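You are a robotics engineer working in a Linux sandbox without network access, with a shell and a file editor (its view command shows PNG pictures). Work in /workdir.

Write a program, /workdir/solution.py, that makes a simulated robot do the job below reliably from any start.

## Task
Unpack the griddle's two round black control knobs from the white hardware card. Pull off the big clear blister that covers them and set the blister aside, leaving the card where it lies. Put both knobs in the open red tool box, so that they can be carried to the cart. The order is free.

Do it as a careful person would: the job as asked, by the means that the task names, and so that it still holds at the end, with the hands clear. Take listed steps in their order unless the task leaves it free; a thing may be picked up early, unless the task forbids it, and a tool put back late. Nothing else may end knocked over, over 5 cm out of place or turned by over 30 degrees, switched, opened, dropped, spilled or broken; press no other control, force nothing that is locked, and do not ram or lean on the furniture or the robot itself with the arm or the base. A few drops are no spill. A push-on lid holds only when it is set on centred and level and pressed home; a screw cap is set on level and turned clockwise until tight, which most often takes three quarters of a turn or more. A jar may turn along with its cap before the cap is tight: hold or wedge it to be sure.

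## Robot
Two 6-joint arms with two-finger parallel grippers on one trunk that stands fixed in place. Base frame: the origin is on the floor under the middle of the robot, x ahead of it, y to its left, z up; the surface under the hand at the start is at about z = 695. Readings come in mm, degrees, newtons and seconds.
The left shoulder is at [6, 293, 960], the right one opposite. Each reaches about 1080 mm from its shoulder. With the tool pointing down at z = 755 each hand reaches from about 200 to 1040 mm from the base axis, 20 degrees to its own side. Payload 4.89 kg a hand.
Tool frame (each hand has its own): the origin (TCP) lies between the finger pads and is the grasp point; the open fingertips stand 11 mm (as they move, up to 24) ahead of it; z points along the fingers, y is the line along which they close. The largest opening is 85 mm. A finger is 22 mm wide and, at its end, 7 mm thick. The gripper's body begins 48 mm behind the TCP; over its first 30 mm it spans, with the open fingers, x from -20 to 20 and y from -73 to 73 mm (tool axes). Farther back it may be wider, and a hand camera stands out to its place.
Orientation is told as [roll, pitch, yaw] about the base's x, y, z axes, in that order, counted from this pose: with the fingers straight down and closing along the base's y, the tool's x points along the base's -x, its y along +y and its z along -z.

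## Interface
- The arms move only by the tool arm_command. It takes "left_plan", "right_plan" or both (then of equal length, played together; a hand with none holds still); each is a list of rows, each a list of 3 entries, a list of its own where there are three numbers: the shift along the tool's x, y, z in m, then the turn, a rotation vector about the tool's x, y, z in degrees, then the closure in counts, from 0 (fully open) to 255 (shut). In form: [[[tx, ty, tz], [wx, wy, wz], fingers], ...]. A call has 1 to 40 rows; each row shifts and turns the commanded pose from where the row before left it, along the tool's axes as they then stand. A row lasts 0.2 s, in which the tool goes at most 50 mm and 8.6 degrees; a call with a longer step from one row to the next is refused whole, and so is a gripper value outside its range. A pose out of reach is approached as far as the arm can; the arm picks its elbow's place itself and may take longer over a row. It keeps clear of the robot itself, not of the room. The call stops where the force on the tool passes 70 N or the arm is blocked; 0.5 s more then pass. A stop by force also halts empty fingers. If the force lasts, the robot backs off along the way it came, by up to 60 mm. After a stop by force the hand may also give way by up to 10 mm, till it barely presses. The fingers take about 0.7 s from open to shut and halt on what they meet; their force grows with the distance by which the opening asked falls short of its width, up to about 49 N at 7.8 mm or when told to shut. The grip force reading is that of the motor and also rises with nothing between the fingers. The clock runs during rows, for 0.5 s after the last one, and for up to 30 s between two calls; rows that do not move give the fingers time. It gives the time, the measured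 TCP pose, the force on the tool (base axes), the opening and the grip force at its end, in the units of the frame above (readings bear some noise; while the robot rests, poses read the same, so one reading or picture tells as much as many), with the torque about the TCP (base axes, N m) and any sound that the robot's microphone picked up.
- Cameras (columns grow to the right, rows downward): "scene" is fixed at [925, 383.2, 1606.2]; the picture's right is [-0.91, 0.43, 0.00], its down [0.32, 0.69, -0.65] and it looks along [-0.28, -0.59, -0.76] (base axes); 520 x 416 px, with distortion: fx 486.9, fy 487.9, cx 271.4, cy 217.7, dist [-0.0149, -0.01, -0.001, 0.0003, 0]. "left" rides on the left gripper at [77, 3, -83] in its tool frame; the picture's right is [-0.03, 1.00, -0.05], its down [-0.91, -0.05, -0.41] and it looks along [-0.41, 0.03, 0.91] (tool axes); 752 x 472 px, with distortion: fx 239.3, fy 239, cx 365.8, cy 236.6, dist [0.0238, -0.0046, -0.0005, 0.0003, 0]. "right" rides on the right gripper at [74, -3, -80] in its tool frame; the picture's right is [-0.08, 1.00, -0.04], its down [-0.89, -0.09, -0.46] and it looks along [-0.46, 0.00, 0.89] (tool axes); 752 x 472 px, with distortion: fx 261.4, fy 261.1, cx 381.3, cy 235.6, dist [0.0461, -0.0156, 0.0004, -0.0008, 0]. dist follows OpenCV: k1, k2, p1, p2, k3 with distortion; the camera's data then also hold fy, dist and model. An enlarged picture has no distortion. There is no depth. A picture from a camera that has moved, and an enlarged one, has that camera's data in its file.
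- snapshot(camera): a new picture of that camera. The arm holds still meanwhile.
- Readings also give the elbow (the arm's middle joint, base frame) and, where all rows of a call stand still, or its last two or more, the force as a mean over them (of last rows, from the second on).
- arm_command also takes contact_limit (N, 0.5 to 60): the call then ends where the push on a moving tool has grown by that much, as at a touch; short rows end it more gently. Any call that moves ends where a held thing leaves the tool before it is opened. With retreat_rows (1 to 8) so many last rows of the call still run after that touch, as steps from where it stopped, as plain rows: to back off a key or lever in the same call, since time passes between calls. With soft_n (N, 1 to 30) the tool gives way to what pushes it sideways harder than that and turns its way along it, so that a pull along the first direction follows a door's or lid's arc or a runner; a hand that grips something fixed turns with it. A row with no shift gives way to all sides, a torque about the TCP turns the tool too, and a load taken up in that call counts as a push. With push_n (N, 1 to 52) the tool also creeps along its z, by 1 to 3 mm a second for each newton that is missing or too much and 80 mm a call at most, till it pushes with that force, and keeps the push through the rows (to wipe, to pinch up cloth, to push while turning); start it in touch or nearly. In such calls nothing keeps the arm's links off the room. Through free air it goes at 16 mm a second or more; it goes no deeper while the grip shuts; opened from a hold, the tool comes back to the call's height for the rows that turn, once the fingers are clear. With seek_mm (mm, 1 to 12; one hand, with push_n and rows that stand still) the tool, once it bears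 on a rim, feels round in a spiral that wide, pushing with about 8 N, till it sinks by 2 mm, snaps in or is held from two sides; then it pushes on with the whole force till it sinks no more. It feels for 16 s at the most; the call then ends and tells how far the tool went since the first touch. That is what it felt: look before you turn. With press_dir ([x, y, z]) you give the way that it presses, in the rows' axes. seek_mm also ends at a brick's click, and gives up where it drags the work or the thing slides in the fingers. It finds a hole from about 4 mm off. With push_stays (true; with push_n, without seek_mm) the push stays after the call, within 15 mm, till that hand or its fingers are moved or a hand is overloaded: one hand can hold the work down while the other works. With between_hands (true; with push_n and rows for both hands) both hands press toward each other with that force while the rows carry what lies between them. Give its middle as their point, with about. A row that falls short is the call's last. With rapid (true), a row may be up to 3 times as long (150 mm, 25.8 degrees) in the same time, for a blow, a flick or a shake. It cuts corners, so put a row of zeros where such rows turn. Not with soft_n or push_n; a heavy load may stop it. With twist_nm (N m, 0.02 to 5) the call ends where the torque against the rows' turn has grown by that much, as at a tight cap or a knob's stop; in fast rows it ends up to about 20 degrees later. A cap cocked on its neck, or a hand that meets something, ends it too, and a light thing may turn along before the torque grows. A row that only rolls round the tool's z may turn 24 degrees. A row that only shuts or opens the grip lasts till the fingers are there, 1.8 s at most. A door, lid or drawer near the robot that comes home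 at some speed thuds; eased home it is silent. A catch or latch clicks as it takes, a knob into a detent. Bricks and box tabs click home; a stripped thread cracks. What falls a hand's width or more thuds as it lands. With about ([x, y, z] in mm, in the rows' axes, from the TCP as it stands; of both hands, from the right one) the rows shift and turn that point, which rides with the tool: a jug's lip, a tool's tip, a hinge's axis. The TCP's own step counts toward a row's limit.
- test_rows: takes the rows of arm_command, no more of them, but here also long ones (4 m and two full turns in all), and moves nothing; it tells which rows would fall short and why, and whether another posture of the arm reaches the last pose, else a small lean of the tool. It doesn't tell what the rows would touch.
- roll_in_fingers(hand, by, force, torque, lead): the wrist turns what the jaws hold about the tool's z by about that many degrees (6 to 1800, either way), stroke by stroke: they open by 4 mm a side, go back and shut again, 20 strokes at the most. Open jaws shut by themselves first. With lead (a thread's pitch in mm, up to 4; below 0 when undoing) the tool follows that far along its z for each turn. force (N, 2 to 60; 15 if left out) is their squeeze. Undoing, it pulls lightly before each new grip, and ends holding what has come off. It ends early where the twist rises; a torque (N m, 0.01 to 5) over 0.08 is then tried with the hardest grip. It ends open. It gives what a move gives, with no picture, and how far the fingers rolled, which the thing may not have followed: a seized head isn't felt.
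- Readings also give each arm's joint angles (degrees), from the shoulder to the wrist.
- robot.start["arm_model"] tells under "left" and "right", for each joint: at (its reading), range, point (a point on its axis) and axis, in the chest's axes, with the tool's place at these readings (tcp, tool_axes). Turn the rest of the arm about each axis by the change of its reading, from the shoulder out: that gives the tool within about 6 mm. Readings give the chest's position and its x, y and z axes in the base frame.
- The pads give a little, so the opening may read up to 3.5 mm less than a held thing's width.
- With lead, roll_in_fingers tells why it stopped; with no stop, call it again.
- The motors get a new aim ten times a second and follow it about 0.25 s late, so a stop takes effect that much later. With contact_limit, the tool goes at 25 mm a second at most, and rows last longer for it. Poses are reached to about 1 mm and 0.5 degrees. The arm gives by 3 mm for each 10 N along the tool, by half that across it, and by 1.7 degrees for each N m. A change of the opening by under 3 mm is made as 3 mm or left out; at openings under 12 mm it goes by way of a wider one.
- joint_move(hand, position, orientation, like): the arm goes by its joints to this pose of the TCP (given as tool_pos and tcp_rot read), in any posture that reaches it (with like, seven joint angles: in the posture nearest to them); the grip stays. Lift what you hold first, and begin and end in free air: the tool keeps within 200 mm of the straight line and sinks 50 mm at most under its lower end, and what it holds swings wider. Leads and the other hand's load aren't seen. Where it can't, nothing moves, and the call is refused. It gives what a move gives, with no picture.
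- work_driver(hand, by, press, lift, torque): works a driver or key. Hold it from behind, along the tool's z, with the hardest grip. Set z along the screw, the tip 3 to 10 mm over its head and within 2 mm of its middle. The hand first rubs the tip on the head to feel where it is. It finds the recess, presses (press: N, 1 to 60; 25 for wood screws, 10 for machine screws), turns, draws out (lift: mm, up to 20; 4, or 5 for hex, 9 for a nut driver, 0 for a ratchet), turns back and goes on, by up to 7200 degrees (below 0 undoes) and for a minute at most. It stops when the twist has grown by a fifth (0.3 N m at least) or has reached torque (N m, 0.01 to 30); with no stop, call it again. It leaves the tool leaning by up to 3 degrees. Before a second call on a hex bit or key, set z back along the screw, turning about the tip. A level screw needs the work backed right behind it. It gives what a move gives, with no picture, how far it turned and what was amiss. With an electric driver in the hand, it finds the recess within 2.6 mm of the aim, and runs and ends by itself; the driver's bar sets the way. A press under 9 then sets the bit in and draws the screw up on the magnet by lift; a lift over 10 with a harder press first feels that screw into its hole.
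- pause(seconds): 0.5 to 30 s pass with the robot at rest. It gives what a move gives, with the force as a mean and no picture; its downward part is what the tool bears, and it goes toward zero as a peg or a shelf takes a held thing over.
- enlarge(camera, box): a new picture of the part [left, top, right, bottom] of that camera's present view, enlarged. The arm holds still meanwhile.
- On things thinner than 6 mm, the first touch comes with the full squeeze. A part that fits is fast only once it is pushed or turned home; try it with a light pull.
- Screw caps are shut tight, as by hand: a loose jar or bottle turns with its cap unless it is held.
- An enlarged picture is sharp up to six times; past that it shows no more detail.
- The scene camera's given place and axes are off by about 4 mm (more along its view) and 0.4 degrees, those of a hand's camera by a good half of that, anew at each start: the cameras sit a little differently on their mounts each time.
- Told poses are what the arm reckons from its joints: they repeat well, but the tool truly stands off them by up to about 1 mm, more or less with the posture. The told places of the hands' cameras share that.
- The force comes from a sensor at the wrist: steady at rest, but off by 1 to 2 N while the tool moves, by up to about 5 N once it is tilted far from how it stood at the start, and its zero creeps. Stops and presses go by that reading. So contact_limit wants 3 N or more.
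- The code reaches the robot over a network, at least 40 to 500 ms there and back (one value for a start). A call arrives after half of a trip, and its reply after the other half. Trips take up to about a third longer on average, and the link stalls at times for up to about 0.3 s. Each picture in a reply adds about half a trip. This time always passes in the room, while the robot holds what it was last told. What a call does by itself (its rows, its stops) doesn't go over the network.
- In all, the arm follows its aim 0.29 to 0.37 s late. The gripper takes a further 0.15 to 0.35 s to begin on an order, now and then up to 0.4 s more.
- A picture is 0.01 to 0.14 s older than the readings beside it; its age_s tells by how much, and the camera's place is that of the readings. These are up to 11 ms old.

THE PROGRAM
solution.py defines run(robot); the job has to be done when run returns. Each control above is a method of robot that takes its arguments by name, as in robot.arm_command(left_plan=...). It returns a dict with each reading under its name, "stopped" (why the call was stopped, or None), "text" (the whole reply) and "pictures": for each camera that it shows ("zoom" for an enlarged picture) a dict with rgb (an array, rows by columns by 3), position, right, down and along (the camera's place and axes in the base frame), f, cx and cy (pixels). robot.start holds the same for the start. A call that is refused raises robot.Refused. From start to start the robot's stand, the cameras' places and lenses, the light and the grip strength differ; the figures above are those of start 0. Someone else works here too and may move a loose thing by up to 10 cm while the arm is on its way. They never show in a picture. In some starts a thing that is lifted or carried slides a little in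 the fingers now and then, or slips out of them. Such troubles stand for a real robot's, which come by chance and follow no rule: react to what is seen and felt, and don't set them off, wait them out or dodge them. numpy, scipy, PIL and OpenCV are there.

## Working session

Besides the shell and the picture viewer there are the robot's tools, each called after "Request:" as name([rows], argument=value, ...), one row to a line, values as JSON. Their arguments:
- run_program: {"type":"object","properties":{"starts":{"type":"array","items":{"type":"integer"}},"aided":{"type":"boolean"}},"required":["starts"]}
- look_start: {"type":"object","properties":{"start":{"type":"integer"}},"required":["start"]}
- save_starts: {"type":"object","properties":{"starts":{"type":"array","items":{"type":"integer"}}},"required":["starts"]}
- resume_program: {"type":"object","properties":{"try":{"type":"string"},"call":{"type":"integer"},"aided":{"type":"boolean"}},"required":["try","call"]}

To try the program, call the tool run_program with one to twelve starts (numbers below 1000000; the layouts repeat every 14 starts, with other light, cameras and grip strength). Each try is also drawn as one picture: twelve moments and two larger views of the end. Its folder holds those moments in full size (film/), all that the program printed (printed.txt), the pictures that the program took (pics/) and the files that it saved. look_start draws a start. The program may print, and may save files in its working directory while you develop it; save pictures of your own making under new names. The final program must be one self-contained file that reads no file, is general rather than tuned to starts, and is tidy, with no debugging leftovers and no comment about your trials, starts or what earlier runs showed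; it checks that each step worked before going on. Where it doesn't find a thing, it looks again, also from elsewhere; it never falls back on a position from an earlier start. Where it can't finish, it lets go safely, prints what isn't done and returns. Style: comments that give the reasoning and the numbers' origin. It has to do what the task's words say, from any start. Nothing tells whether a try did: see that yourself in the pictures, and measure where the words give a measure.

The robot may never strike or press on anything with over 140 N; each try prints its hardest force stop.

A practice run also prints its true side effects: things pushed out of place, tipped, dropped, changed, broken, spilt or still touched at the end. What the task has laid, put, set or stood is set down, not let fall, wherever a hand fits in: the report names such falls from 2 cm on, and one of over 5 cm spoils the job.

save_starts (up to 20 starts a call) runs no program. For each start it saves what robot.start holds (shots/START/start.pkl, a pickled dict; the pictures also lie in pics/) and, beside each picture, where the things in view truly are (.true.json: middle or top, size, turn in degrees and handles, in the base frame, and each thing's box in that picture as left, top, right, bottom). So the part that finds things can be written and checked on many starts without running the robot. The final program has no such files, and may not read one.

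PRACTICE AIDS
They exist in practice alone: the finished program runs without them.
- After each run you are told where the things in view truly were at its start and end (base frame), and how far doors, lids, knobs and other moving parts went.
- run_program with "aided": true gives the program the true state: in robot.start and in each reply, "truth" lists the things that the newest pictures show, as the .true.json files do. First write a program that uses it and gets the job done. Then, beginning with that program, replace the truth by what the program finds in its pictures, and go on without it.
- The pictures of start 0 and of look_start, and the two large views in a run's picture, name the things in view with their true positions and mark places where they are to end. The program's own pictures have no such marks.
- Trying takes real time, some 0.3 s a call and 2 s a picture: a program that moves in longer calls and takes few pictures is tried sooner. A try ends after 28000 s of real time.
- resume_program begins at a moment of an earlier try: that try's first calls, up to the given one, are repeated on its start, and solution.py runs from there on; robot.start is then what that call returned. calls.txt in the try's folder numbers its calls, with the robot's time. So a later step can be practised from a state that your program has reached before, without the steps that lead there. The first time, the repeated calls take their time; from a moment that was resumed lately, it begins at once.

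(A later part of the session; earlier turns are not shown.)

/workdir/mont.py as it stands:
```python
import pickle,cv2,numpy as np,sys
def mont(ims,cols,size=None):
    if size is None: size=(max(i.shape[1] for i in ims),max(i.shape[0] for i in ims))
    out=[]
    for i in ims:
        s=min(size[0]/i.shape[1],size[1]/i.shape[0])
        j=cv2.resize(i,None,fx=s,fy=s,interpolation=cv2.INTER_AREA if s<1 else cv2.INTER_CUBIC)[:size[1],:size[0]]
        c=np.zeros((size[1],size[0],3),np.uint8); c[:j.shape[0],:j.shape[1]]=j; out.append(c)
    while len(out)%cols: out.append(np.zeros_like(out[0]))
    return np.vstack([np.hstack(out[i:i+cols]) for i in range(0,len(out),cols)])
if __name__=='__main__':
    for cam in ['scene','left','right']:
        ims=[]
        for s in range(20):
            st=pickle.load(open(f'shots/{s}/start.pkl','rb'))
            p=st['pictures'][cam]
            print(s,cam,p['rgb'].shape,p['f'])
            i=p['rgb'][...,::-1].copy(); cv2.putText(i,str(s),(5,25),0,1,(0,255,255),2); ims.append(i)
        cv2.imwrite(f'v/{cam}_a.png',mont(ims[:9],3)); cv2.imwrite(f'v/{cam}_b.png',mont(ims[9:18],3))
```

View /workdir/v/scene_a.png

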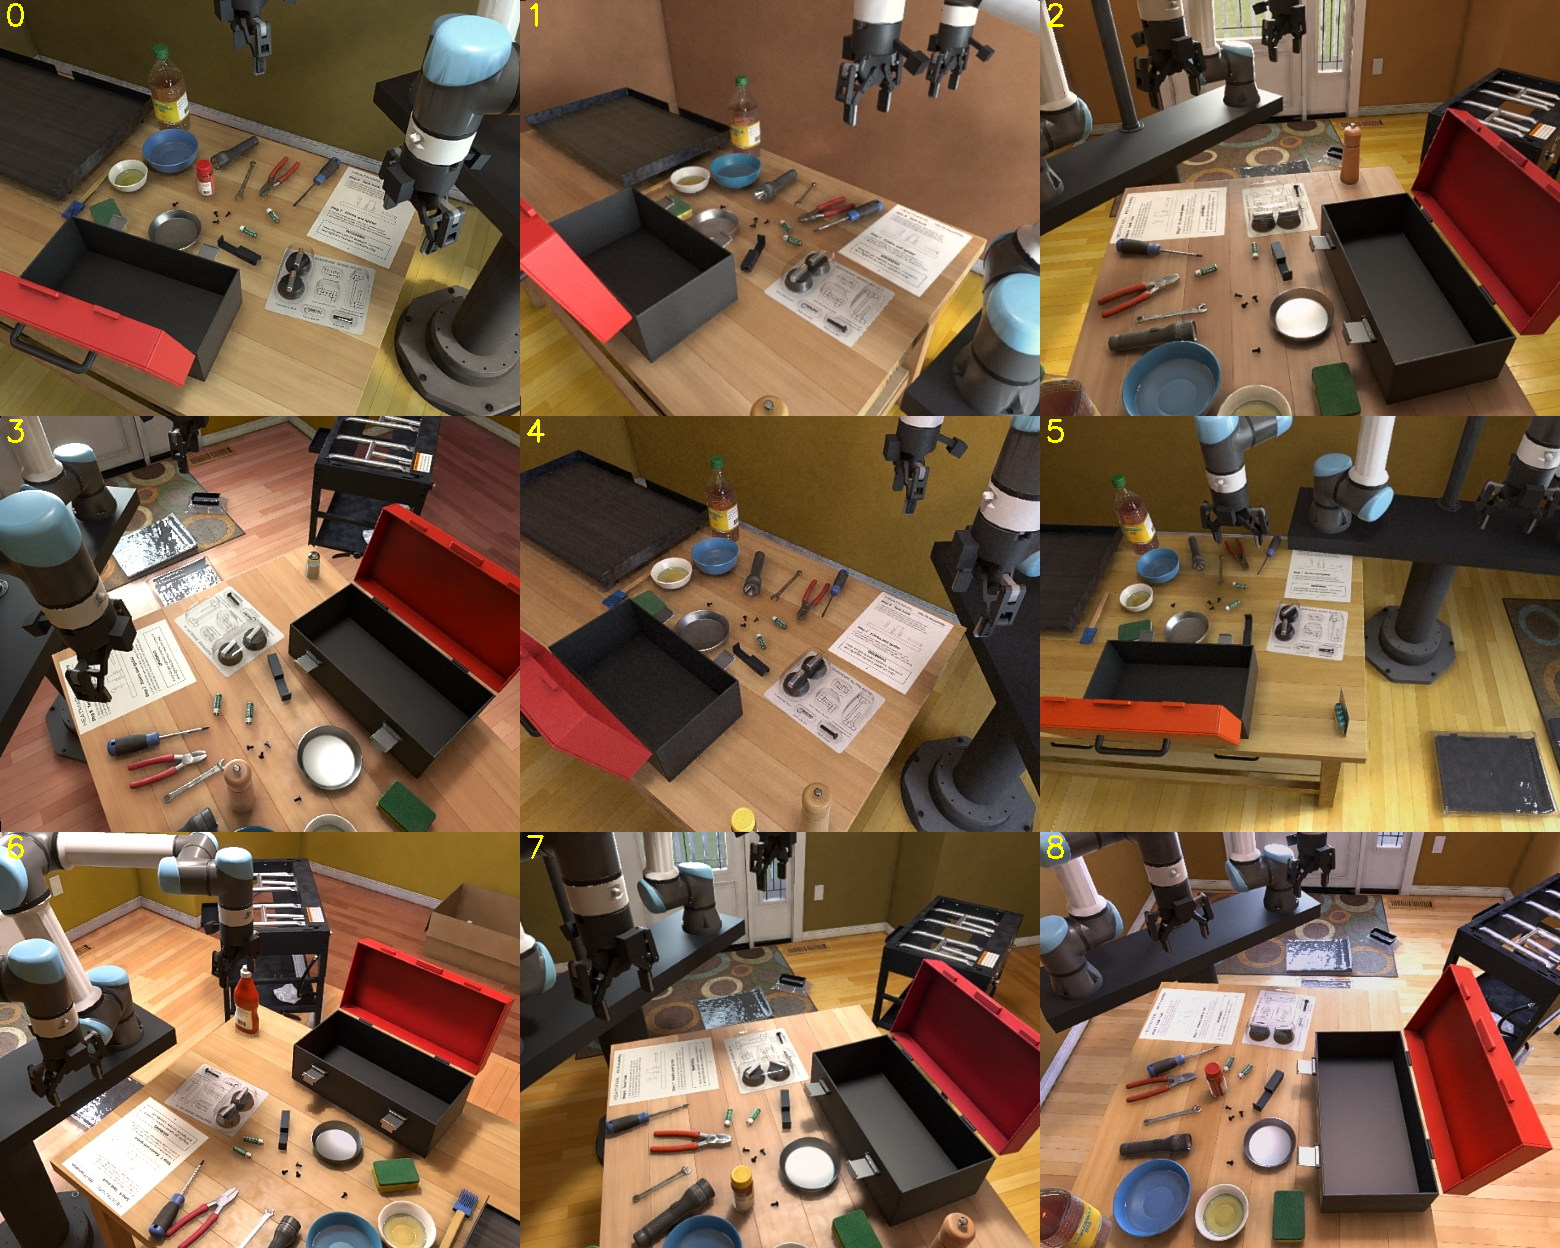

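View /workdir/v/scene_b.png

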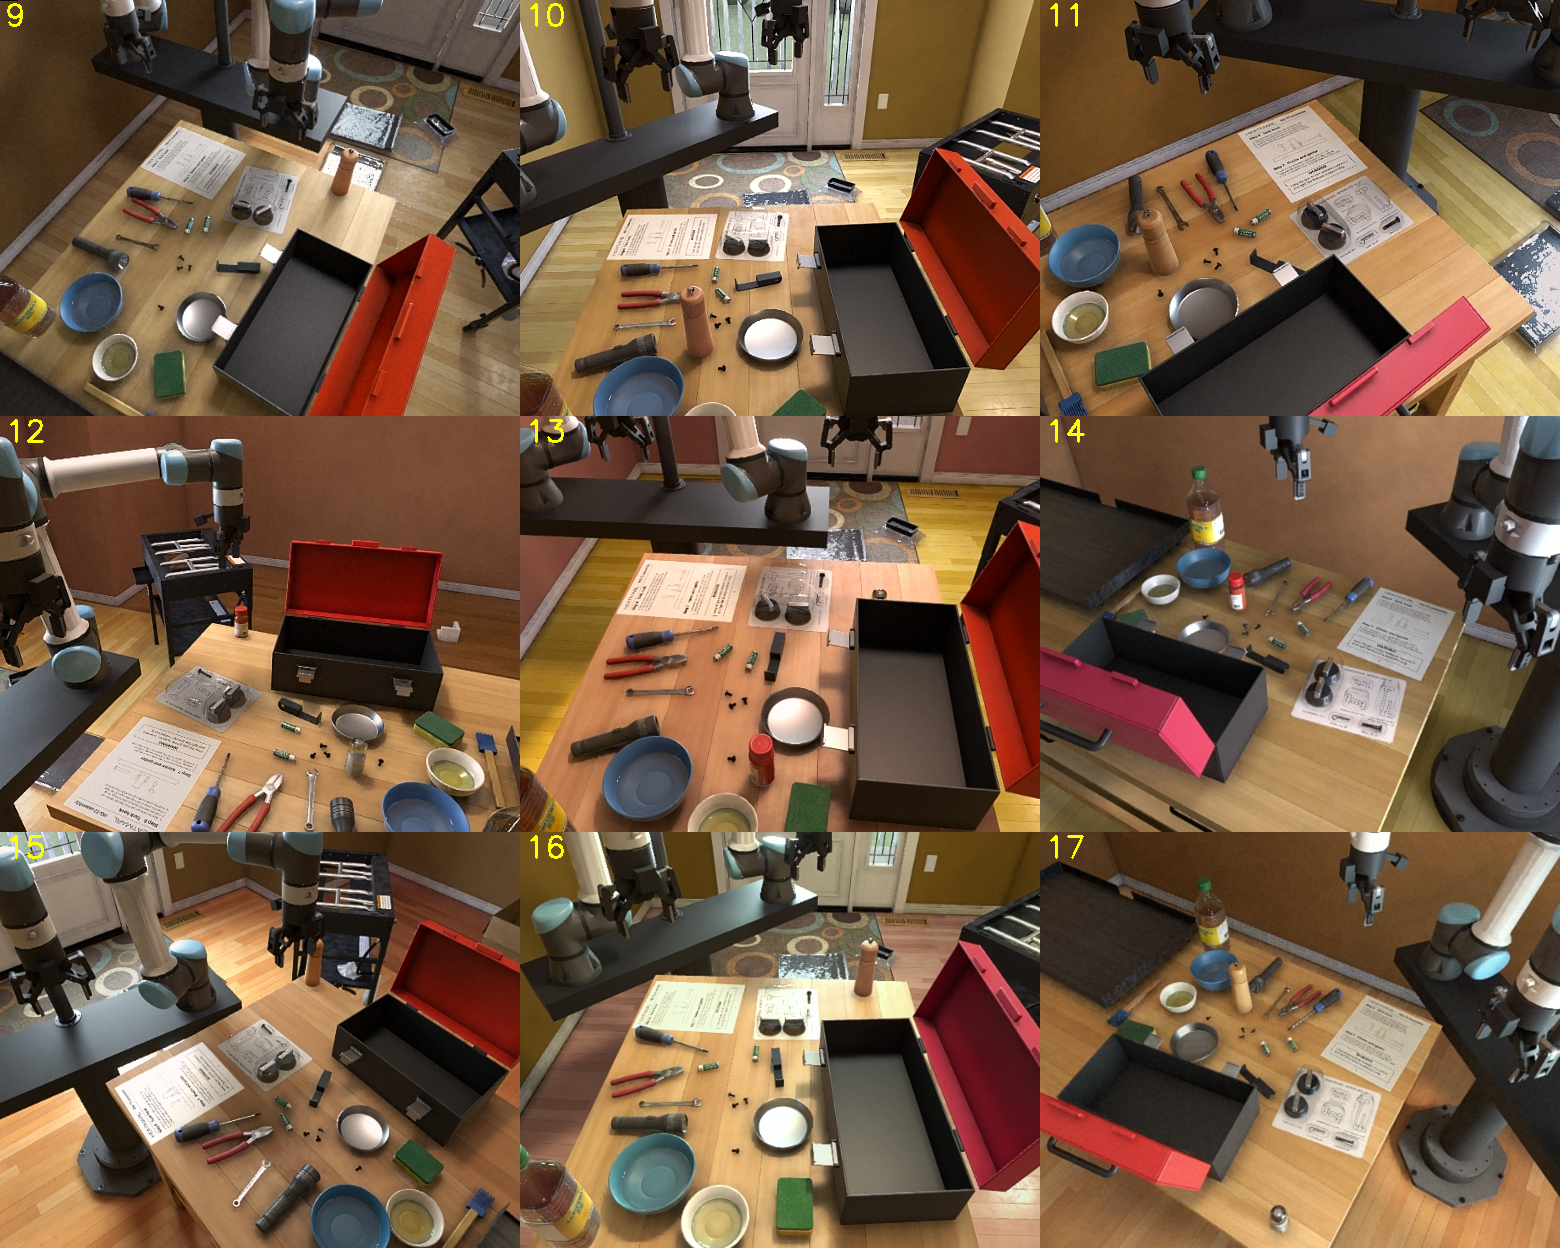

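```bash
cd /workdir; cat > base.py <<'E'
import numpy as np, cv2, pickle, time
from scipy.spatial.transform import Rotation as Rot
R0=np.diag([-1.,1,-1])
def rot_of(rpy): return Rot.from_euler('xyz',rpy,degrees=True).as_matrix()@R0
def rpy_of(R): return Rot.from_matrix(R@R0.T).as_euler('xyz',degrees=True)
def down(yaw): return rot_of([0,0,yaw])
def rv(v): return Rot.from_rotvec(np.array(v,float),degrees=True).as_matrix()
def U(a): return np.array([np.cos(np.radians(a)),np.sin(np.radians(a)),0])
Z=np.array([0,0,1.])
class B:
    def __init__(s,robot):
        s.r=robot; s.last=robot.start; s.truth={}
        s.cmd={h:s.meas(h) for h in('left','right')}
        s.g={h:0 for h in s.cmd}
        s.note(robot.start)
    def note(s,r):
        if 'left_tool_pos' in r: s.last=r
        seen={}
        tr=r.get('truth') or []
        if isinstance(tr,dict): tr=tr.get('things',[])
        for t in tr: seen.setdefault(t['name'],[]).append(t)
        s.truth.update(seen)
        return r
    def meas(s,h): return np.array(s.last[h+'_tool_pos'],float),rot_of(s.last[h+'_tcp_rot'])
    def rows(s,h,p,R,step=40,ang=8,g=None,n=None):
        p0,Ra=s.cmd[h]; p=np.array(p,float)
        w=Rot.from_matrix(Ra.T@R).as_rotvec(degrees=True)
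        n=n or int(max(1,np.ceil(np.linalg.norm(p-p0)/step),np.ceil(np.linalg.norm(w)/ang)))
        out=[]
        for i in range(n):
            Ri=Ra@rv(w*i/n)
            out.append([list(map(float,Ri.T@(p-p0)/n/1000)),list(map(float,w/n)),int(s.g[h] if g is None else g)])
        return out
    def go(s,h,p,R=None,step=40,g=None,**kw):
        if R is None: R=s.cmd[h][1]
        if g is not None: s.g[h]=g
        rows=s.rows(h,p,R,step)
        for i in range(0,len(rows),40):
            r=s.note(s.r.arm_command(**{h+'_plan':rows[i:i+40]},**kw))
            if r['stopped']: break
        s.cmd[h]=(np.array(p,float),R) if not r['stopped'] else s.meas(h)
        s.show(h,r,np.round(p,1))
        return r
    def show(s,h,r,*a):
        print(f"t={r['clock']}",h,*a,'->',r[h+'_tool_pos'],r[h+'_tcp_rot'],'F',r[h+'_wrist_force'],'T',r[h+'_torque'],'w',r[h+'_grip_width'],r[h+'_grip_force'],r['stopped'],list(r['pictures']))
    def grip(s,h,g,n=1,**kw):
        s.g[h]=g
        r=s.note(s.r.arm_command(**{h+'_plan':[[[0,0,0],[0,0,0],int(g)]]*n},**kw)); s.show(h,r,'grip',g); return r
E
cat base.py - > solution.py <<'E'
def run(robot):
    b=B(robot)
    print([a for a in dir(robot) if not a.startswith('_')])
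    print(robot.start['truth'])
    c=b.truth['hardware card'][0]; zt=c['foot_top_z'][0]
    C=np.array(c['centre']); C[2]=zt; yaw=c['yaw']
    k=np.mean([t['centre'] for t in b.truth['control knob']],0);k[2]=zt
    def look(h,target,dist,yaw,pitch):
        R=down(yaw)@rv([0,pitch,0])
        al=R@np.array([-.42,0,.907]); cp=target-al*dist
        r=b.go(h,cp-R@np.array([76,0,-82]),R)
        print(r['text'])
        r=b.note(robot.snapshot(camera=h)); print(r['text'])
    look('left',C,250,yaw-180,24)
    robot.enlarge(camera='left',box=[216,116,536,356])
    look('left',k+20*Z,190,yaw-180,0)
    robot.enlarge(camera='left',box=[216,116,536,356])
    look('left',k+20*Z,210,yaw-180,-25)
    r=robot.enlarge(camera='left',box=[216,116,536,356]); print(r['text'],{k:v for k,v in r['pictures']['zoom'].items() if k!='rgb'},r['pictures']['zoom']['rgb'].shape)
    look('left',k+20*Z,210,yaw-90,-25)
    robot.enlarge(camera='left',box=[216,116,536,356])
    r=robot.enlarge(camera='scene',box=[250,230,390,340]);print(r['pictures']['zoom']['rgb'].shape)
    r=robot.enlarge(camera='scene',box=[0,0,520,416]);print(r['pictures']['zoom']['rgb'].shape)
E
```

```text
(no output)
```

Request:
run_program(starts=[0], aided=true)

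```text
start 0: the program ran to its end; ended at 10 s after 14 calls; force stops 0; side effects: none; picture: runs/002_start0/film.png
truly, at the start (base frame, mm): hardware card middle [590.0, -81.0, 710.0], turned 138.0 degrees; control knob middle [608.0, -156.0, 715.0], turned 138.0 degrees; tool box middle [959.0, -199.0, 760.0], turned -46.0 degrees; control knob middle [650.0, -110.0, 715.0], turned 142.0 degrees; lid middle [714.0, -456.0, 784.0], turned 66.0 degrees; shear pin blister middle [585.0, 4.0, 705.0], turned 138.0 degrees; shear pin middle [588.0, 3.0, 701.0], turned -44.0 degrees; cotter pin blister middle [633.0, -40.0, 700.0], turned 138.0 degrees; sprung leg of the cotter pin middle [633.0, -39.0, 697.0], turned to -0.0 degrees (shut 0.0, open 12.0); cotter pin middle [634.0, -39.0, 697.0], turned -22.0 degrees; knob blister middle [629.0, -133.0, 718.0], turned 138.0 degrees; spice jar middle [714.0, -456.0, 742.0], turned 66.0 degrees; left tool box latch middle [799.0, -203.0, 788.0], turned to 80.0 degrees (shut 0.0, open 80.0); lid middle [711.0, -728.0, 945.0], turned 129.0 degrees; penlight battery middle [599.0, -309.0, 702.0], turned 7.0 degrees; shelf screw middle [696.0, -361.0, 699.0], turned 114.0 degrees
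truly, at the end (base frame, mm): hardware card middle [590.0, -81.0, 710.0], turned 138.0 degrees; control knob middle [608.0, -156.0, 715.0], turned 138.0 degrees; tool box middle [959.0, -199.0, 760.0], turned -46.0 degrees; control knob middle [650.0, -110.0, 715.0], turned 142.0 degrees; knob blister middle [629.0, -133.0, 718.0], turned 138.0 degrees; penlight battery middle [599.0, -309.0, 702.0], turned 7.0 degrees; tank hook middle [715.0, -243.0, 707.0], turned 123.0 degrees; cotter pin middle [634.0, -39.0, 697.0], turned -22.0 degrees; penlight battery middle [673.0, -289.0, 702.0], turned 30.0 degrees; cotter pin blister middle [633.0, -40.0, 700.0], turned 138.0 degrees; sprung leg of the cotter pin middle [633.0, -39.0, 697.0], turned to -0.0 degrees (shut 0.0, open 12.0); shear pin blister middle [585.0, 4.0, 705.0], turned 138.0 degrees; shear pin middle [588.0, 3.0, 701.0], turned -44.0 degrees; left tool box latch middle [799.0, -203.0, 788.0], turned to 80.0 degrees (shut 0.0, open 80.0); shelf screw middle [696.0, -361.0, 699.0], turned 114.0 degrees; instruction sheet middle [385.0, -222.0, 696.0], its own corners [[551.0, -225.0, 696.0], [429.0, -62.0, 696.0], [219.0, -220.0, 695.0], [341.0, -383.0, 695.0]], 100% lying open
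truly, parts that move: sprung leg of the cotter pin turns from 0 (shut) to 12 (open) degrees: -0 at the start, -0 to -0 on the way, -0 at the end; left tool box latch turns from 0 (shut) to 80 (open) degrees: 80 at the start, 80 to 80 on the way, 80 at the end
ht_tcp_rot: [0.0, 0.1, 0.0]
right_wrist_force: [0.0, -0.4, 0.0]
right_torque: [0.04, 0.02, 0.0]
right_grip_width: 85.3
right_grip_force: 0.1
right_joint angles: [-8.3, 7.8, 0.0, 86.9, 94.6, 90.0, -8.3]
right_elbow: [118.0, -421.0, 1381.0]
left joints allow a turn about the tool's z of: [160.0, -180.0]
chest position: [-0.0, 0.1, 959.9]
chest axes: [[1.0, 0.0, 0.0], [0.0, 1.0, 0.0], [0.0, 0.0, 1.0]]
taken
t=5.7 left [586.7 -94.9 808.2] -> [587.7, -94.8, 808.5] [0.1, -25.0, -42.1] F [-0.4, 0.2, -0.3] T [-0.04, -0.07, 0.07] w 85.3 0.1 None []
clock: 5.7
left_tool_pos: [587.7, -94.8, 808.5]
left_tcp_rot: [0.1, -25.0, -42.1]
left_wrist_force: [-0.4, 0.2, -0.3]
left_torque: [-0.04, -0.07, 0.07]
left_grip_width: 85.3
left_grip_force: 0.1
left_joint angles: [32.5, 40.4, 0.0, 99.1, 164.2, 86.1, -8.7]
left_elbow: [287.8, 266.0, 1284.1]
right_tool_pos: [621.6, -367.0, 1107.2]
right_tcp_rot: [0.0, 0.0, 0.0]
right_wrist_force: [-0.1, -0.3, -0.1]
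right_torque: [0.0, 0.0, 0.0]
right_grip_width: 85.3
right_grip_force: 0.0
right_joint angles: [-8.3, 7.8, 0.0, 86.9, 94.6, 90.0, -8.3]
right_elbow: [118.0, -421.0, 1381.0]
left joints allow a turn about the tool's z of: [160.0, -180.0]
chest position: [-0.0, 0.1, 959.9]
chest axes: [[1.0, 0.0001, 0.0], [-0.0001, 1.0, 0.0], [0.0, 0.0, 1.0]]
taken
1.97 times; it has an f, cx and cy of its own {'position': array([512.2, -22.6, 852. ]), 'right': array([0.673 , 0.737 , 0.0616]), 'down': array([ 0.4542, -0.4776,  0.7522]), 'along': array([ 0.5838, -0.4783, -0.6562]), 'f': 472.2, 'cx': 356.5, 'cy': 236.7, 'age_s': 0.081} (472, 752, 3)
t=9.2 left [ 590.9 -175.3  808.2] -> [590.9, -175.0, 808.1] [0.1, -24.9, 48.0] F [-0.1, 0.4, -1.0] T [-0.08, -0.05, -0.01] w 85.3 0.0 None []
clock: 9.2
left_tool_pos: [590.9, -175.0, 808.1]
left_tcp_rot: [0.1, -24.9, 48.0]
left_wrist_force: [-0.1, 0.4, -1.0]
left_torque: [-0.08, -0.05, -0.01]
left_grip_width: 85.3
left_grip_force: 0.0
left_joint angles: [45.9, 55.6, 0.0, 60.0, 113.7, 114.9, 94.3]
left_elbow: [299.0, 163.0, 1200.1]
right_tool_pos: [621.6, -367.1, 1107.2]
right_tcp_rot: [0.0, 0.0, 0.0]
right_wrist_force: [-0.2, -0.4, -0.2]
right_torque: [0.03, 0.01, 0.0]
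right_grip_width: 85.3
right_grip_force: 0.1
right_joint angles: [-8.3, 7.8, 0.0, 86.9, 94.6, 90.0, -8.3]
right_elbow: [118.0, -421.0, 1381.0]
left joints allow a turn about the tool's z of: [270.0, -80.0]
chest position: [-0.0, 0.1, 959.9]
chest axes: [[1.0, 0.0, 0.0], [0.0, 1.0, 0.0], [0.0, 0.0, 1.0]]
taken
(417, 520, 3)
(417, 520, 3)
```

```bash
cd /workdir; ls -R runs/002_start0; cat runs/002_start0/calls.txt | cut -c1-200; head -c 3000 runs/002_start0/printed.txt | cut -c1-400; grep ^t= runs/002_start0/printed.txt
cat > m.py <<'E'
import sys,cv2
from mont import mont
out,cols=sys.argv[1],int(sys.argv[2])
ims=[]
for f in sys.argv[3:]:
    i=cv2.imread(f); cv2.putText(i,f[-34:],(5,15),0,.5,(0,255,255),1); ims.append(i)
cv2.imwrite(out,mont(ims,cols))
E
python3 m.py v/a.png 2 runs/002_start0/pics/*zoom*.png
```

```text
runs/002_start0:
calls.txt
film
film.png
pics
printed.txt
solution.py

runs/002_start0/film:
00_0s.png
01_0s.png
02_0s.png
03_6s.png
04_6s.png
05_6s.png
06_6s.png
07_6s.png
08_6s.png
09_10s.png
10_10s.png
11_10s.png

runs/002_start0/pics:
000_left.json
000_left.png
000_right.json
000_right.png
000_scene.json
000_scene.png
002_left.json
002_left.png
003_zoom.json
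003_zoom.png
005_left.json
005_left.png
006_zoom.json
006_zoom.png
009_left.json
009_left.png
010_zoom.json
010_zoom.png
012_left.json
012_left.png
013_zoom.json
013_zoom.png
014_zoom.json
014_zoom.png
015_zoom.json
015_zoom.png
1 2.1 s arm_command
2 2.2 s snapshot
3 2.3 s enlarge
4 3.9 s arm_command
5 4.0 s snapshot
6 4.2 s enlarge
7 5.7 s arm_command
8 5.8 s snapshot
9 6.0 s enlarge
10 9.2 s arm_command
11 9.2 s snapshot
12 9.4 s enlarge
13 9.6 s enlarge
14 9.7 s enlarge
['Refused', 'start']
[{'name': 'hardware card', 'centre': [590.0, -81.0, 710.0], 'size': [208.0, 168.0, 29.0], 'yaw': 138.0, 'tilt': 0, 'foot_top_z': [695.0, 724.0]}, {'name': 'control knob', 'centre': [608.0, -156.0, 715.0], 'size': [57.0, 55.0, 38.0], 'yaw': 138.0, 'tilt': 0, 'foot_top_z': [696.0, 734.0]}, {'name': 'tool box', 'centre': [959.0, -199.0, 760.0], 'size': [389.0, 202.0, 130.0], 'yaw': -46.0, 'tilt': 0, 
t=2.1 left [ 614.1 -102.7  839. ] -> [614.1, -103.4, 839.1] [0.2, 24.2, -42.1] F [-0.1, -0.3, 0.0] T [0.03, -0.02, -0.1] w 85.3 0.1 None []
clock: 2.1
left_tool_pos: [614.1, -103.4, 839.1]
left_tcp_rot: [0.2, 24.2, -42.1]
left_wrist_force: [-0.1, -0.3, 0.0]
left_torque: [0.03, -0.02, -0.1]
left_grip_width: 85.3
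left_grip_force: 0.1
left_joint angles: [34.3, 61.2, 0.0, 38.2, 75.5, 93.4, -7.1]
left_elbow: [364.0, 203.9, 1164.0]
right_tool_pos: [621.4, -367.1, 1107.4]
right_tcp_rot: [0.0, 0.0, 0.0]
right_wrist_force: [-0.6, 0.1, -0.1]
right_torque: [-0.03, -0.07, -0.01]
right_grip
t=2.1 left [ 614.1 -102.7  839. ] -> [614.1, -103.4, 839.1] [0.2, 24.2, -42.1] F [-0.1, -0.3, 0.0] T [0.03, -0.02, -0.1] w 85.3 0.1 None []
t=3.9 left [ 626.2 -130.5  805.3] -> [626.0, -130.6, 805.2] [-0.1, 0.0, -42.1] F [-0.4, 0.2, 0.1] T [-0.02, -0.05, 0.01] w 85.3 0.0 None []
t=5.7 left [586.7 -94.9 808.2] -> [587.7, -94.8, 808.5] [0.1, -25.0, -42.1] F [-0.4, 0.2, -0.3] T [-0.04, -0.07, 0.07] w 85.3 0.1 None []
t=9.2 left [ 590.9 -175.3  808.2] -> [590.9, -175.0, 808.1] [0.1, -24.9, 48.0] F [-0.1, 0.4, -1.0] T [-0.08, -0.05, -0.01] w 85.3 0.0 None []
```

View /workdir/v/a.png

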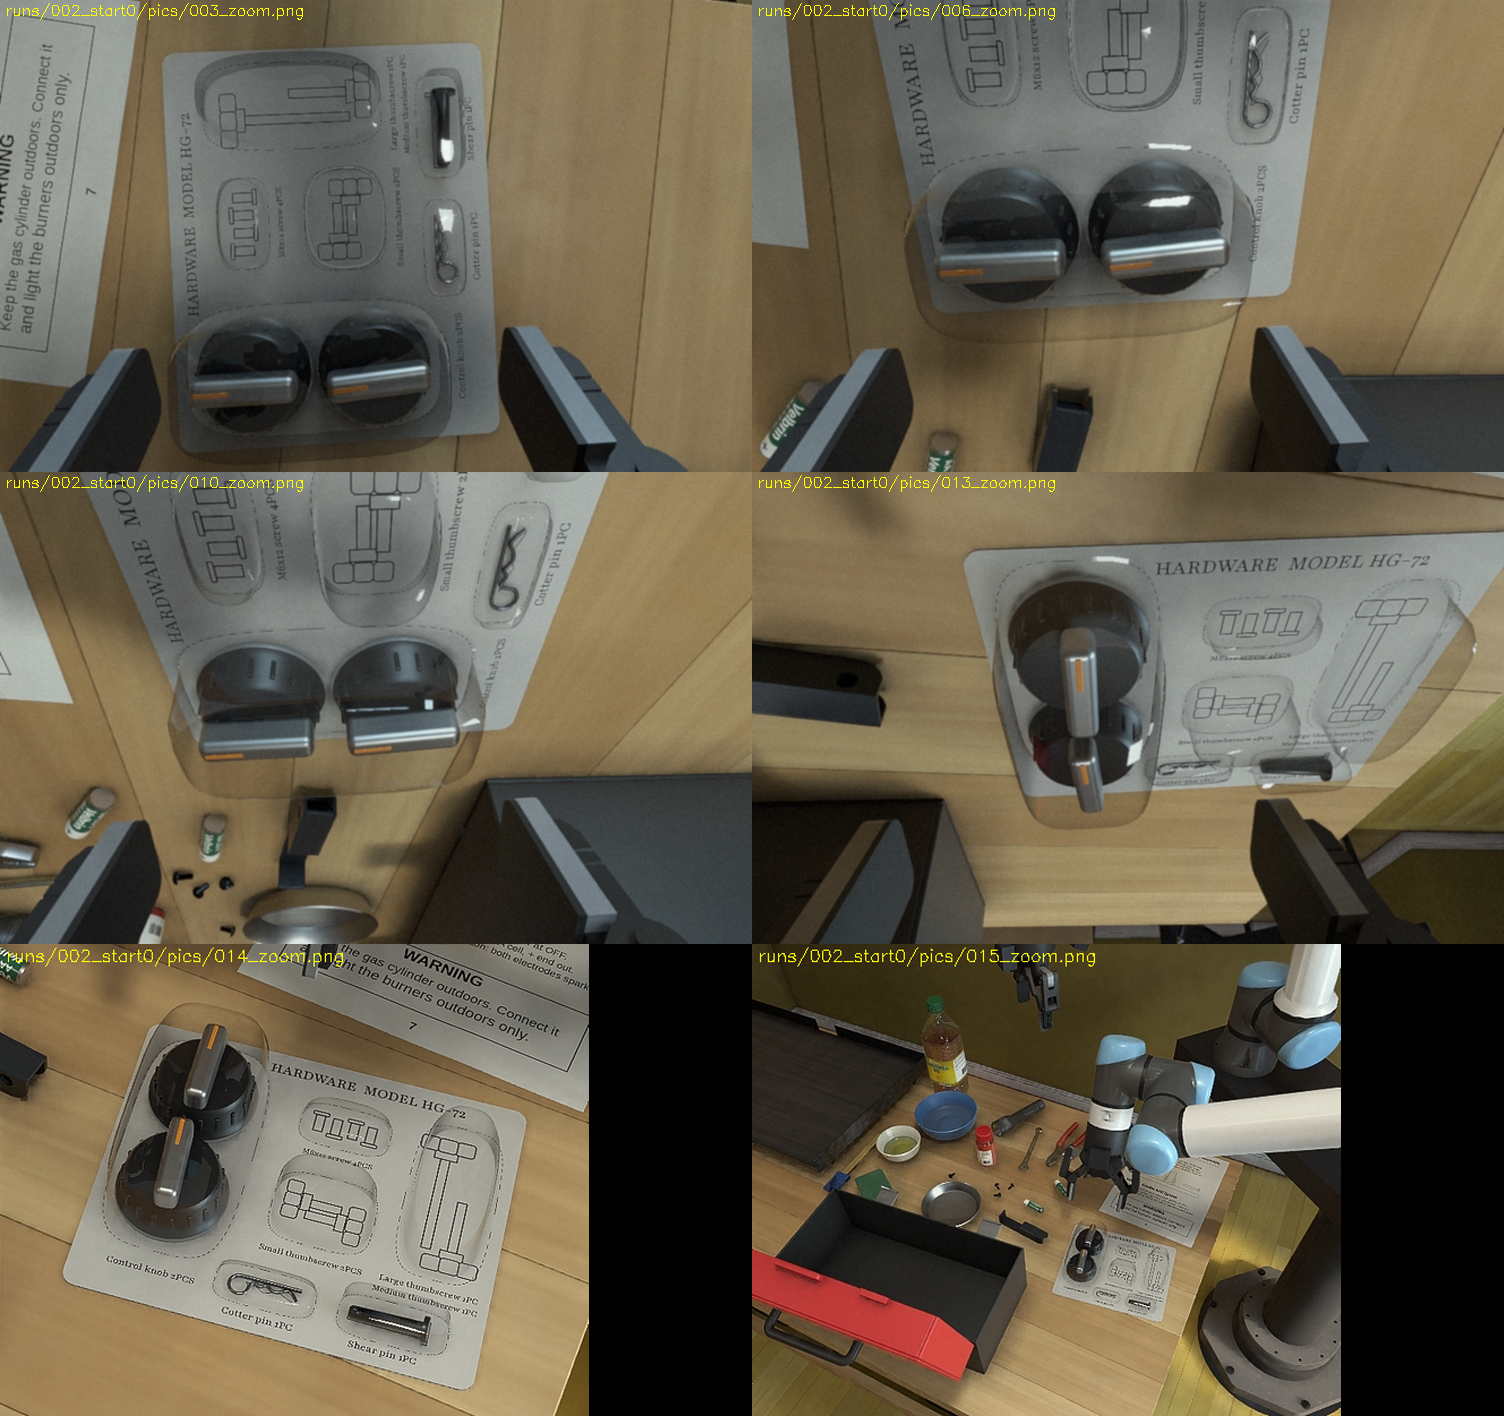

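```bash
cd /workdir; cat > vt.py <<'E'
import json,cv2,numpy as np,pickle
def load(path):
    p=json.load(open(path+'.json')); p={k:(np.array(v) if isinstance(v,list) else v) for k,v in p.items()}
    p['rgb']=cv2.imread(path+'.png')[...,::-1].copy(); return p
def project(p,X):
    d=np.asarray(X,float)-p['position']; z=d@p['along']; z=np.where(z>1,z,np.nan); x=d@p['right']/z; y=d@p['down']/z
    if 'dist' in p:
        k1,k2,p1,p2,k3=p['dist']; r=x*x+y*y; r=np.where(r<4,r,np.nan); g=1+r*(k1+r*(k2+r*k3))
        x,y=x*g+2*p1*x*y+p2*(r+2*x*x),y*g+p1*(r+2*y*y)+2*p2*x*y
    return np.stack([p['f']*x+p['cx'],p.get('fy',p['f'])*y+p['cy']],-1)
def ortho(p,c,yaw,size,res):
    u=np.array([np.cos(np.radians(yaw)),np.sin(np.radians(yaw)),0]); v=np.array([-u[1],u[0],0])
    a=np.arange(-size[0]/2,size[0]/2,res); b=np.arange(size[1]/2,-size[1]/2,-res)
    X=np.array(c,float)+a[None,:,None]*u+b[:,None,None]*v
    m=np.nan_to_num(project(p,X),nan=-9).astype(np.float32)
    return cv2.remap(p['rgb'],m[...,0],m[...,1],cv2.INTER_LINEAR)
def truth(s):
    T={}
    for c in ['scene','left','right']:
        for t in json.load(open(f'shots/{s}/pics/000_{c}.true.json'))['things']: T[(t['name'],tuple(t['centre']))]=t
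    o={}
    for (n,c),t in T.items(): o.setdefault(n,[]).append(t)
    return o
def start(s): return pickle.load(open(f'shots/{s}/start.pkl','rb'))
E
cat > t.py <<'E'
from vt import *
ims=[]
for n in ['003','014']:
    p=load(f'runs/002_start0/pics/{n}_zoom')
    o=ortho(p,[590,-81,696],138,(208*1.2,208),208/600)[...,::-1].copy()
    for k in range(-5,6):
        x=360+k*60;y=300-k*60
        cv2.line(o,(x,0),(x,600),(255,128,0),1);cv2.line(o,(0,y),(720,y),(255,128,0),1)
        cv2.putText(o,str(k/10),(x,12),0,.4,(0,255,255));cv2.putText(o,str(k/10),(0,y),0,.4,(0,255,255))
    ims.append(o)
cv2.imwrite('v/a.png',np.hstack(ims))
for s in range(20):
    T=truth(s);c=T['hardware card'][0];y=np.radians(c['yaw']);M=np.array([[np.cos(y),np.sin(y)],[-np.sin(y),np.cos(y)]]);L=c['size'][0]
    f=lambda t:np.round(M@(np.array(t['centre'])-c['centre'])[:2]/L,3)
    print(s,L,round(c['size'][1]/L,3),[(f(t),np.round(np.array(t['size'])/L,3)) for t in T.get('knob blister',[])],[f(t) for t in T['control knob']],np.round(np.array(T['control knob'][0]['size'])/L,3),f(T['tool box'][0])*L,(T['tool box'][0]['yaw']-c['yaw'])%360)
E
python3 t.py
```

```text
0 208.0 0.808 [(array([-0.307,  0.06 ]), array([0.322, 0.63 , 0.212]))] [array([-0.306,  0.21 ]), array([-0.308, -0.089])] [0.274 0.264 0.183] [-353.184 -159.12 ] 176.0
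1 239.0 0.812 [(array([-0.304,  0.06 ]), array([0.322, 0.632, 0.201]))] [array([-0.305,  0.208]), array([-0.308, -0.088])] [0.276 0.264 0.18 ] [-354.676 -253.101] 178.0
2 227.0 0.811 [(array([-0.305,  0.062]), array([0.326, 0.63 , 0.203]))] [array([-0.307,  0.212]), array([-0.309, -0.088])] [0.282 0.269 0.185] [-384.765 -200.668] 182.0
3 247.0 0.81 [] [array([-0.307,  0.205]), array([-0.329, -0.115])] [0.259 0.247 0.17 ] [-382.109 -171.665] 179.0
4 233.0 0.811 [] [array([-0.306,  0.212]), array([-0.308, -0.089])] [0.275 0.262 0.18 ] [-308.725 -269.115] 180.0
5 221.0 0.805 [(array([-0.304,  0.058]), array([0.321, 0.629, 0.199]))] [array([-0.307,  0.207]), array([-0.306, -0.091])] [0.267 0.253 0.176] [-295.256 -268.294] 186.0
6 227.0 0.811 [(array([-0.308,  0.058]), array([0.322, 0.63 , 0.198]))] [array([-0.306,  0.209]), array([-0.304, -0.09 ])] [0.278 0.264 0.181] [-362.973 -239.258] 170.0
7 222.0 0.806 [] [array([-0.305,  0.208]), array([-0.306, -0.088])] [0.261 0.248 0.171] [-323.454 -184.038] 183.0
8 239.0 0.808 [(array([-0.305,  0.061]), array([0.322, 0.628, 0.192]))] [array([-0.307,  0.209]), array([-0.302, -0.111])] [0.268 0.251 0.176] [-323.367 -286.083] 191.0
9 237.0 0.806 [(array([-0.307,  0.055]), array([0.325, 0.629, 0.207]))] [array([-0.308,  0.206]), array([-0.306, -0.091])] [0.274 0.262 0.181] [-386.547 -195.762] 166.0
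10 217.0 0.806 [(array([-0.305,  0.063]), array([0.323, 0.627, 0.198]))] [array([-0.304,  0.211]), array([-0.306, -0.085])] [0.263 0.253 0.175] [-304.017 -280.147] 188.0
11 208.0 0.808 [] [array([-0.306,  0.21 ]), array([-0.307, -0.087])] [0.274 0.26  0.183] [-318.448 -215.28 ] 182.0
12 243.0 0.807 [(array([-0.308,  0.055]), array([0.321, 0.63 , 0.193]))] [array([-0.309,  0.203]), array([-0.308, -0.092])] [0.267 0.255 0.177] [-306.18  -305.694] 200.0
13 245.0 0.808 [(array([-0.304,  0.059]), array([0.322, 0.629, 0.192]))] [array([-0.282,  0.231]), array([-0.307, -0.088])] [0.265 0.253 0.176] [-358.925 -264.6  ] 181.0
14 208.0 0.808 [] [array([-0.306,  0.21 ]), array([-0.308, -0.089])] [0.274 0.264 0.183] [-353.184 -159.12 ] 176.0
15 239.0 0.812 [(array([-0.304,  0.06 ]), array([0.322, 0.632, 0.201]))] [array([-0.305,  0.208]), array([-0.308, -0.088])] [0.276 0.264 0.18 ] [-354.676 -253.101] 178.0
16 227.0 0.811 [(array([-0.305,  0.062]), array([0.326, 0.63 , 0.203]))] [array([-0.307,  0.212]), array([-0.309, -0.088])] [0.282 0.269 0.185] [-384.765 -200.668] 182.0
17 247.0 0.81 [] [array([-0.306,  0.214]), array([-0.334, -0.106])] [0.259 0.247 0.17 ] [-386.308 -164.996] 178.0
18 233.0 0.811 [] [array([-0.306,  0.212]), array([-0.308, -0.089])] [0.275 0.262 0.18 ] [-308.725 -269.115] 180.0
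19 221.0 0.805 [(array([-0.304,  0.058]), array([0.321, 0.629, 0.199]))] [array([-0.307,  0.207]), array([-0.306, -0.091])] [0.267 0.253 0.176] [-295.477 -267.189] 186.0
```

View /workdir/v/a.png

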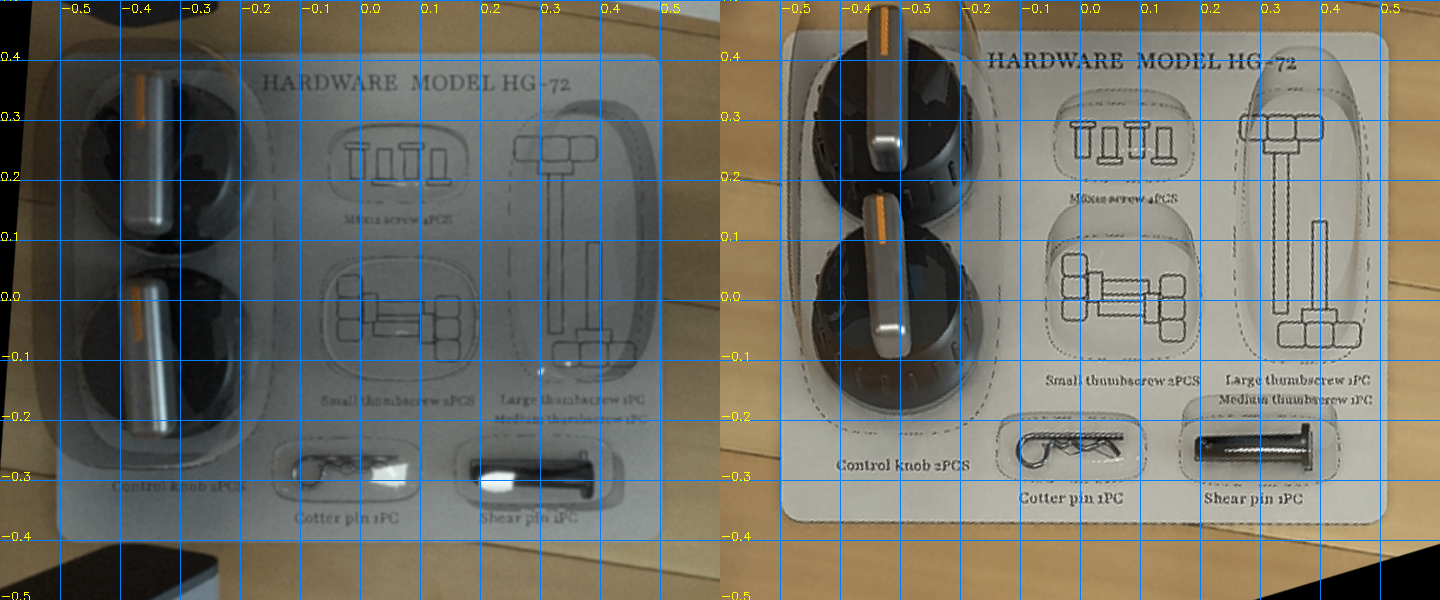

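```bash
cd /workdir; cat base.py - > solution.py <<'E'
def run(robot):
    b=B(robot)
    c=b.truth['hardware card'][0]; zt=c['foot_top_z'][0]; L=c['size'][0]
    C=np.array(c['centre']); C[2]=zt+1; yaw=c['yaw']; u=U(yaw); v=U(yaw+90)
    P=lambda a,bb,z=0: C+a*L*u+bb*L*v+z*Z
    def both(r): print('   L',r['left_tool_pos'],r['left_wrist_force'],r['left_grip_width'],'R',r['right_tool_pos'],r['right_tcp_rot'],r['right_wrist_force'],r['right_torque'],r['right_grip_width'],r['stopped'], r['text'].split('chest axes')[1][50:])
    for g in (20,50,100,150,200,230,255,100): b.grip('left',g)
    Rh=down(yaw-180)@rv([0,-40,0])
    w=0.29*L-7
    b.grip('left',int(255*(1-w/85.3)))
    tip=P(0.04,-0.033)
    off=np.array([-11,0,20.])
    print(Rh)
    b.go('left',tip+60*Z-Rh@off,Rh)
    b.go('left',tip+10*Z-Rh@off,Rh)
    r=b.go('left',tip-10*Z-Rh@off,Rh,step=2,contact_limit=8)
    print(r['text'])
    robot.snapshot(camera='left')
    Rp=down(yaw-90)
    b.go('right',P(-.306,.06,150),Rp)
    robot.snapshot(camera='right')
    b.go('right',P(-.306,.06,70),Rp)
    b.go('right',P(-.306,.06,22),Rp,step=5,contact_limit=8)
    robot.snapshot(camera='right')
    robot.enlarge(camera='scene',box=[230,170,440,340])
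    r=b.grip('left',b.g['left'],n=5,push_n=25,push_stays=True)
    r=b.grip('right',int(255*(1-58/85.3)),n=1); both(r)
    for i in range(20):
        p,R=b.cmd['right']
        r=b.go('right',p+1.5*Z);both(r)
        if i%5==4: robot.enlarge(camera='scene',box=[230,170,440,340])
    b.go('right',b.cmd['right'][0]+40*Z)
    robot.enlarge(camera='scene',box=[230,170,440,340])
    robot.snapshot(camera='right')
    robot.snapshot(camera='left')
E
```

```text
(no output)
```

Request:
run_program(starts=[0], aided=true)

```text
start 0: the program ran to its end; ended at 49 s after 49 calls; force stops 0; side effects: hardware card is still touched; knob blister is still touched; picture: runs/003_start0/film.png
truly, at the start (base frame, mm): hardware card middle [590.0, -81.0, 710.0], turned 138.0 degrees; control knob middle [608.0, -156.0, 715.0], turned 138.0 degrees; tool box middle [959.0, -199.0, 760.0], turned -46.0 degrees; control knob middle [650.0, -110.0, 715.0], turned 142.0 degrees; lid middle [714.0, -456.0, 784.0], turned 66.0 degrees; shear pin blister middle [585.0, 4.0, 705.0], turned 138.0 degrees; shear pin middle [588.0, 3.0, 701.0], turned -44.0 degrees; cotter pin blister middle [633.0, -40.0, 700.0], turned 138.0 degrees; sprung leg of the cotter pin middle [633.0, -39.0, 697.0], turned to -0.0 degrees (shut 0.0, open 12.0); cotter pin middle [634.0, -39.0, 697.0], turned -22.0 degrees; knob blister middle [629.0, -133.0, 718.0], turned 138.0 degrees; spice jar middle [714.0, -456.0, 742.0], turned 66.0 degrees; left tool box latch middle [799.0, -203.0, 788.0], turned to 80.0 degrees (shut 0.0, open 80.0); lid middle [711.0, -728.0, 945.0], turned 129.0 degrees; penlight battery middle [599.0, -309.0, 702.0], turned 7.0 degrees; shelf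 screw middle [696.0, -361.0, 699.0], turned 114.0 degrees
truly, at the end (base frame, mm): hardware card middle [599.0, -88.0, 710.0], turned 138.0 degrees; control knob middle [611.0, -157.0, 715.0], turned 139.0 degrees; tool box middle [959.0, -199.0, 760.0], turned -46.0 degrees; control knob middle [659.0, -117.0, 715.0], turned 142.0 degrees; knob blister middle [631.0, -130.0, 784.0], turned 131.0 degrees; shear pin blister middle [595.0, -4.0, 706.0], turned 138.0 degrees; cotter pin blister middle [643.0, -47.0, 701.0], turned 162.0 degrees; sprung leg of the cotter pin middle [642.0, -46.0, 697.0], turned to -0.0 degrees (shut 0.0, open 12.0); cotter pin middle [644.0, -47.0, 697.0], turned -64.0 degrees; shear pin middle [597.0, -4.0, 701.0], turned -44.0 degrees; tank hook middle [715.0, -243.0, 707.0], turned 123.0 degrees; left tool box latch middle [799.0, -203.0, 788.0], turned to 80.0 degrees (shut 0.0, open 80.0); penlight battery middle [673.0, -289.0, 702.0], turned 30.0 degrees; penlight battery middle [599.0, -309.0, 702.0], turned 7.0 degrees; instruction sheet middle [385.0, -222.0, 696.0], its own corners [[551.0, -225.0, 696.0], [429.0, -62.0, 696.0], [219.0, -220.0, 695.0], [341.0, -383.0, 695.0]], 100% lying open; shelf screw middle [696.0, -361.0, 699.0], turned 114.0 degrees
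truly, parts that move: sprung leg of the cotter pin turns from 0 (shut) to 12 (open) degrees: -0 at the start, -0 to -0 on the way, -0 at the end; left tool box latch turns from 0 (shut) to 80 (open) degrees: 80 at the start, 80 to 80 on the way, 80 at the end; right bench drawer slides from 0 (shut) to 311 (open) mm: 0 at the start, 0 to 0 on the way, 0 at the end
32.7, 745.0] [-0.2, 0.0, 48.0] F [-0.5, -0.2, 0.0] T [0.02, -0.04, 0.01] w 70.6 48.5 None []
   L [581.5, -63.8, 717.7] [-2.7, 2.3, 28.2] 54.4 R [628.3, -132.7, 745.0] [-0.2, 0.0, 48.0] [-0.5, -0.2, 0.0] [0.02, -0.04, 0.01] 70.6 None 06, 0.0001, 1.0]]
t=41.6 right [ 628.3 -132.7  746.7] -> [628.3, -133.0, 746.6] [-0.2, 0.0, 48.0] F [-0.7, 0.4, 0.2] T [-0.06, -0.07, 0.01] w 70.6 49.2 None []
   L [581.5, -64.0, 717.6] [-2.3, 2.0, 28.4] 54.4 R [628.3, -133.0, 746.6] [-0.2, 0.0, 48.0] [-0.7, 0.4, 0.2] [-0.06, -0.07, 0.01] 70.6 None 06, 0.0001, 1.0]]
t=42.6 right [ 628.3 -132.7  748.2] -> [628.0, -132.7, 748.3] [-0.2, 0.0, 48.0] F [-0.4, -0.5, 0.1] T [0.05, -0.04, -0.01] w 70.6 48.8 None []
   L [581.6, -64.0, 717.6] [-2.3, 1.8, 28.4] 54.4 R [628.0, -132.7, 748.3] [-0.2, 0.0, 48.0] [-0.4, -0.5, 0.1] [0.05, -0.04, -0.01] 70.6 None 06, 0.0001, 1.0]]
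t=43.6 right [ 628.3 -132.7  749.7] -> [628.4, -133.3, 749.6] [-0.2, 0.0, 48.0] F [-0.3, 0.2, 0.2] T [-0.04, -0.03, -0.02] w 70.6 48.4 None []
   L [581.8, -64.2, 717.6] [-3.0, 1.9, 27.9] 54.4 R [628.4, -133.3, 749.6] [-0.2, 0.0, 48.0] [-0.3, 0.2, 0.2] [-0.04, -0.03, -0.02] 70.6 None 06, 0.0001, 1.0]]
t=44.5 right [ 628.3 -132.7  751.2] -> [627.9, -133.0, 751.1] [-0.2, 0.0, 48.0] F [-0.1, 0.0, -0.1] T [0.0, 0.0, -0.03] w 70.6 48.6 None []
   L [581.9, -64.3, 717.6] [-2.6, 1.8, 28.0] 54.4 R [627.9, -133.0, 751.1] [-0.2, 0.0, 48.0] [-0.1, 0.0, -0.1] [0.0, 0.0, -0.03] 70.6 None 06, 0.0001, 1.0]]
t=45.6 right [ 628.3 -132.7  752.7] -> [628.2, -132.5, 752.8] [-0.2, 0.0, 48.0] F [-0.3, 0.2, -0.7] T [-0.05, -0.01, 0.0] w 70.6 48.9 None []
   L [582.2, -64.4, 717.6] [-2.3, 1.8, 28.6] 54.4 R [628.2, -132.5, 752.8] [-0.2, 0.0, 48.0] [-0.3, 0.2, -0.7] [-0.05, -0.01, 0.0] 70.6 None 06, 0.0001, 1.0]]
t=46.5 right [ 628.3 -132.7  754.2] -> [627.9, -132.2, 754.2] [-0.2, 0.0, 48.0] F [-0.1, 0.0, -0.2] T [-0.02, 0.02, 0.01] w 70.6 48.9 None []
   L [582.3, -64.5, 717.6] [-3.0, 2.6, 28.4] 54.4 R [627.9, -132.2, 754.2] [-0.2, 0.0, 48.0] [-0.1, 0.0, -0.2] [-0.02, 0.02, 0.01] 70.6 None 06, 0.0001, 1.0]]
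t=47.4 right [ 628.3 -132.7  755.7] -> [628.5, -132.5, 755.6] [-0.2, 0.0, 48.0] F [0.3, 0.4, -0.2] T [-0.07, 0.06, -0.01] w 70.6 49.1 None []
   L [582.5, -64.6, 717.6] [-2.9, 2.3, 28.1] 54.4 R [628.5, -132.5, 755.6] [-0.2, 0.0, 48.0] [0.3, 0.4, -0.2] [-0.07, 0.06, -0.01] 70.6 None 06, 0.0001, 1.0]]
t=48.5 right [ 628.3 -132.7  795.7] -> [628.0, -132.8, 796.4] [-0.2, 0.0, 48.0] F [0.2, 0.1, 0.1] T [-0.06, 0.05, -0.01] w 70.6 48.7 None []
```

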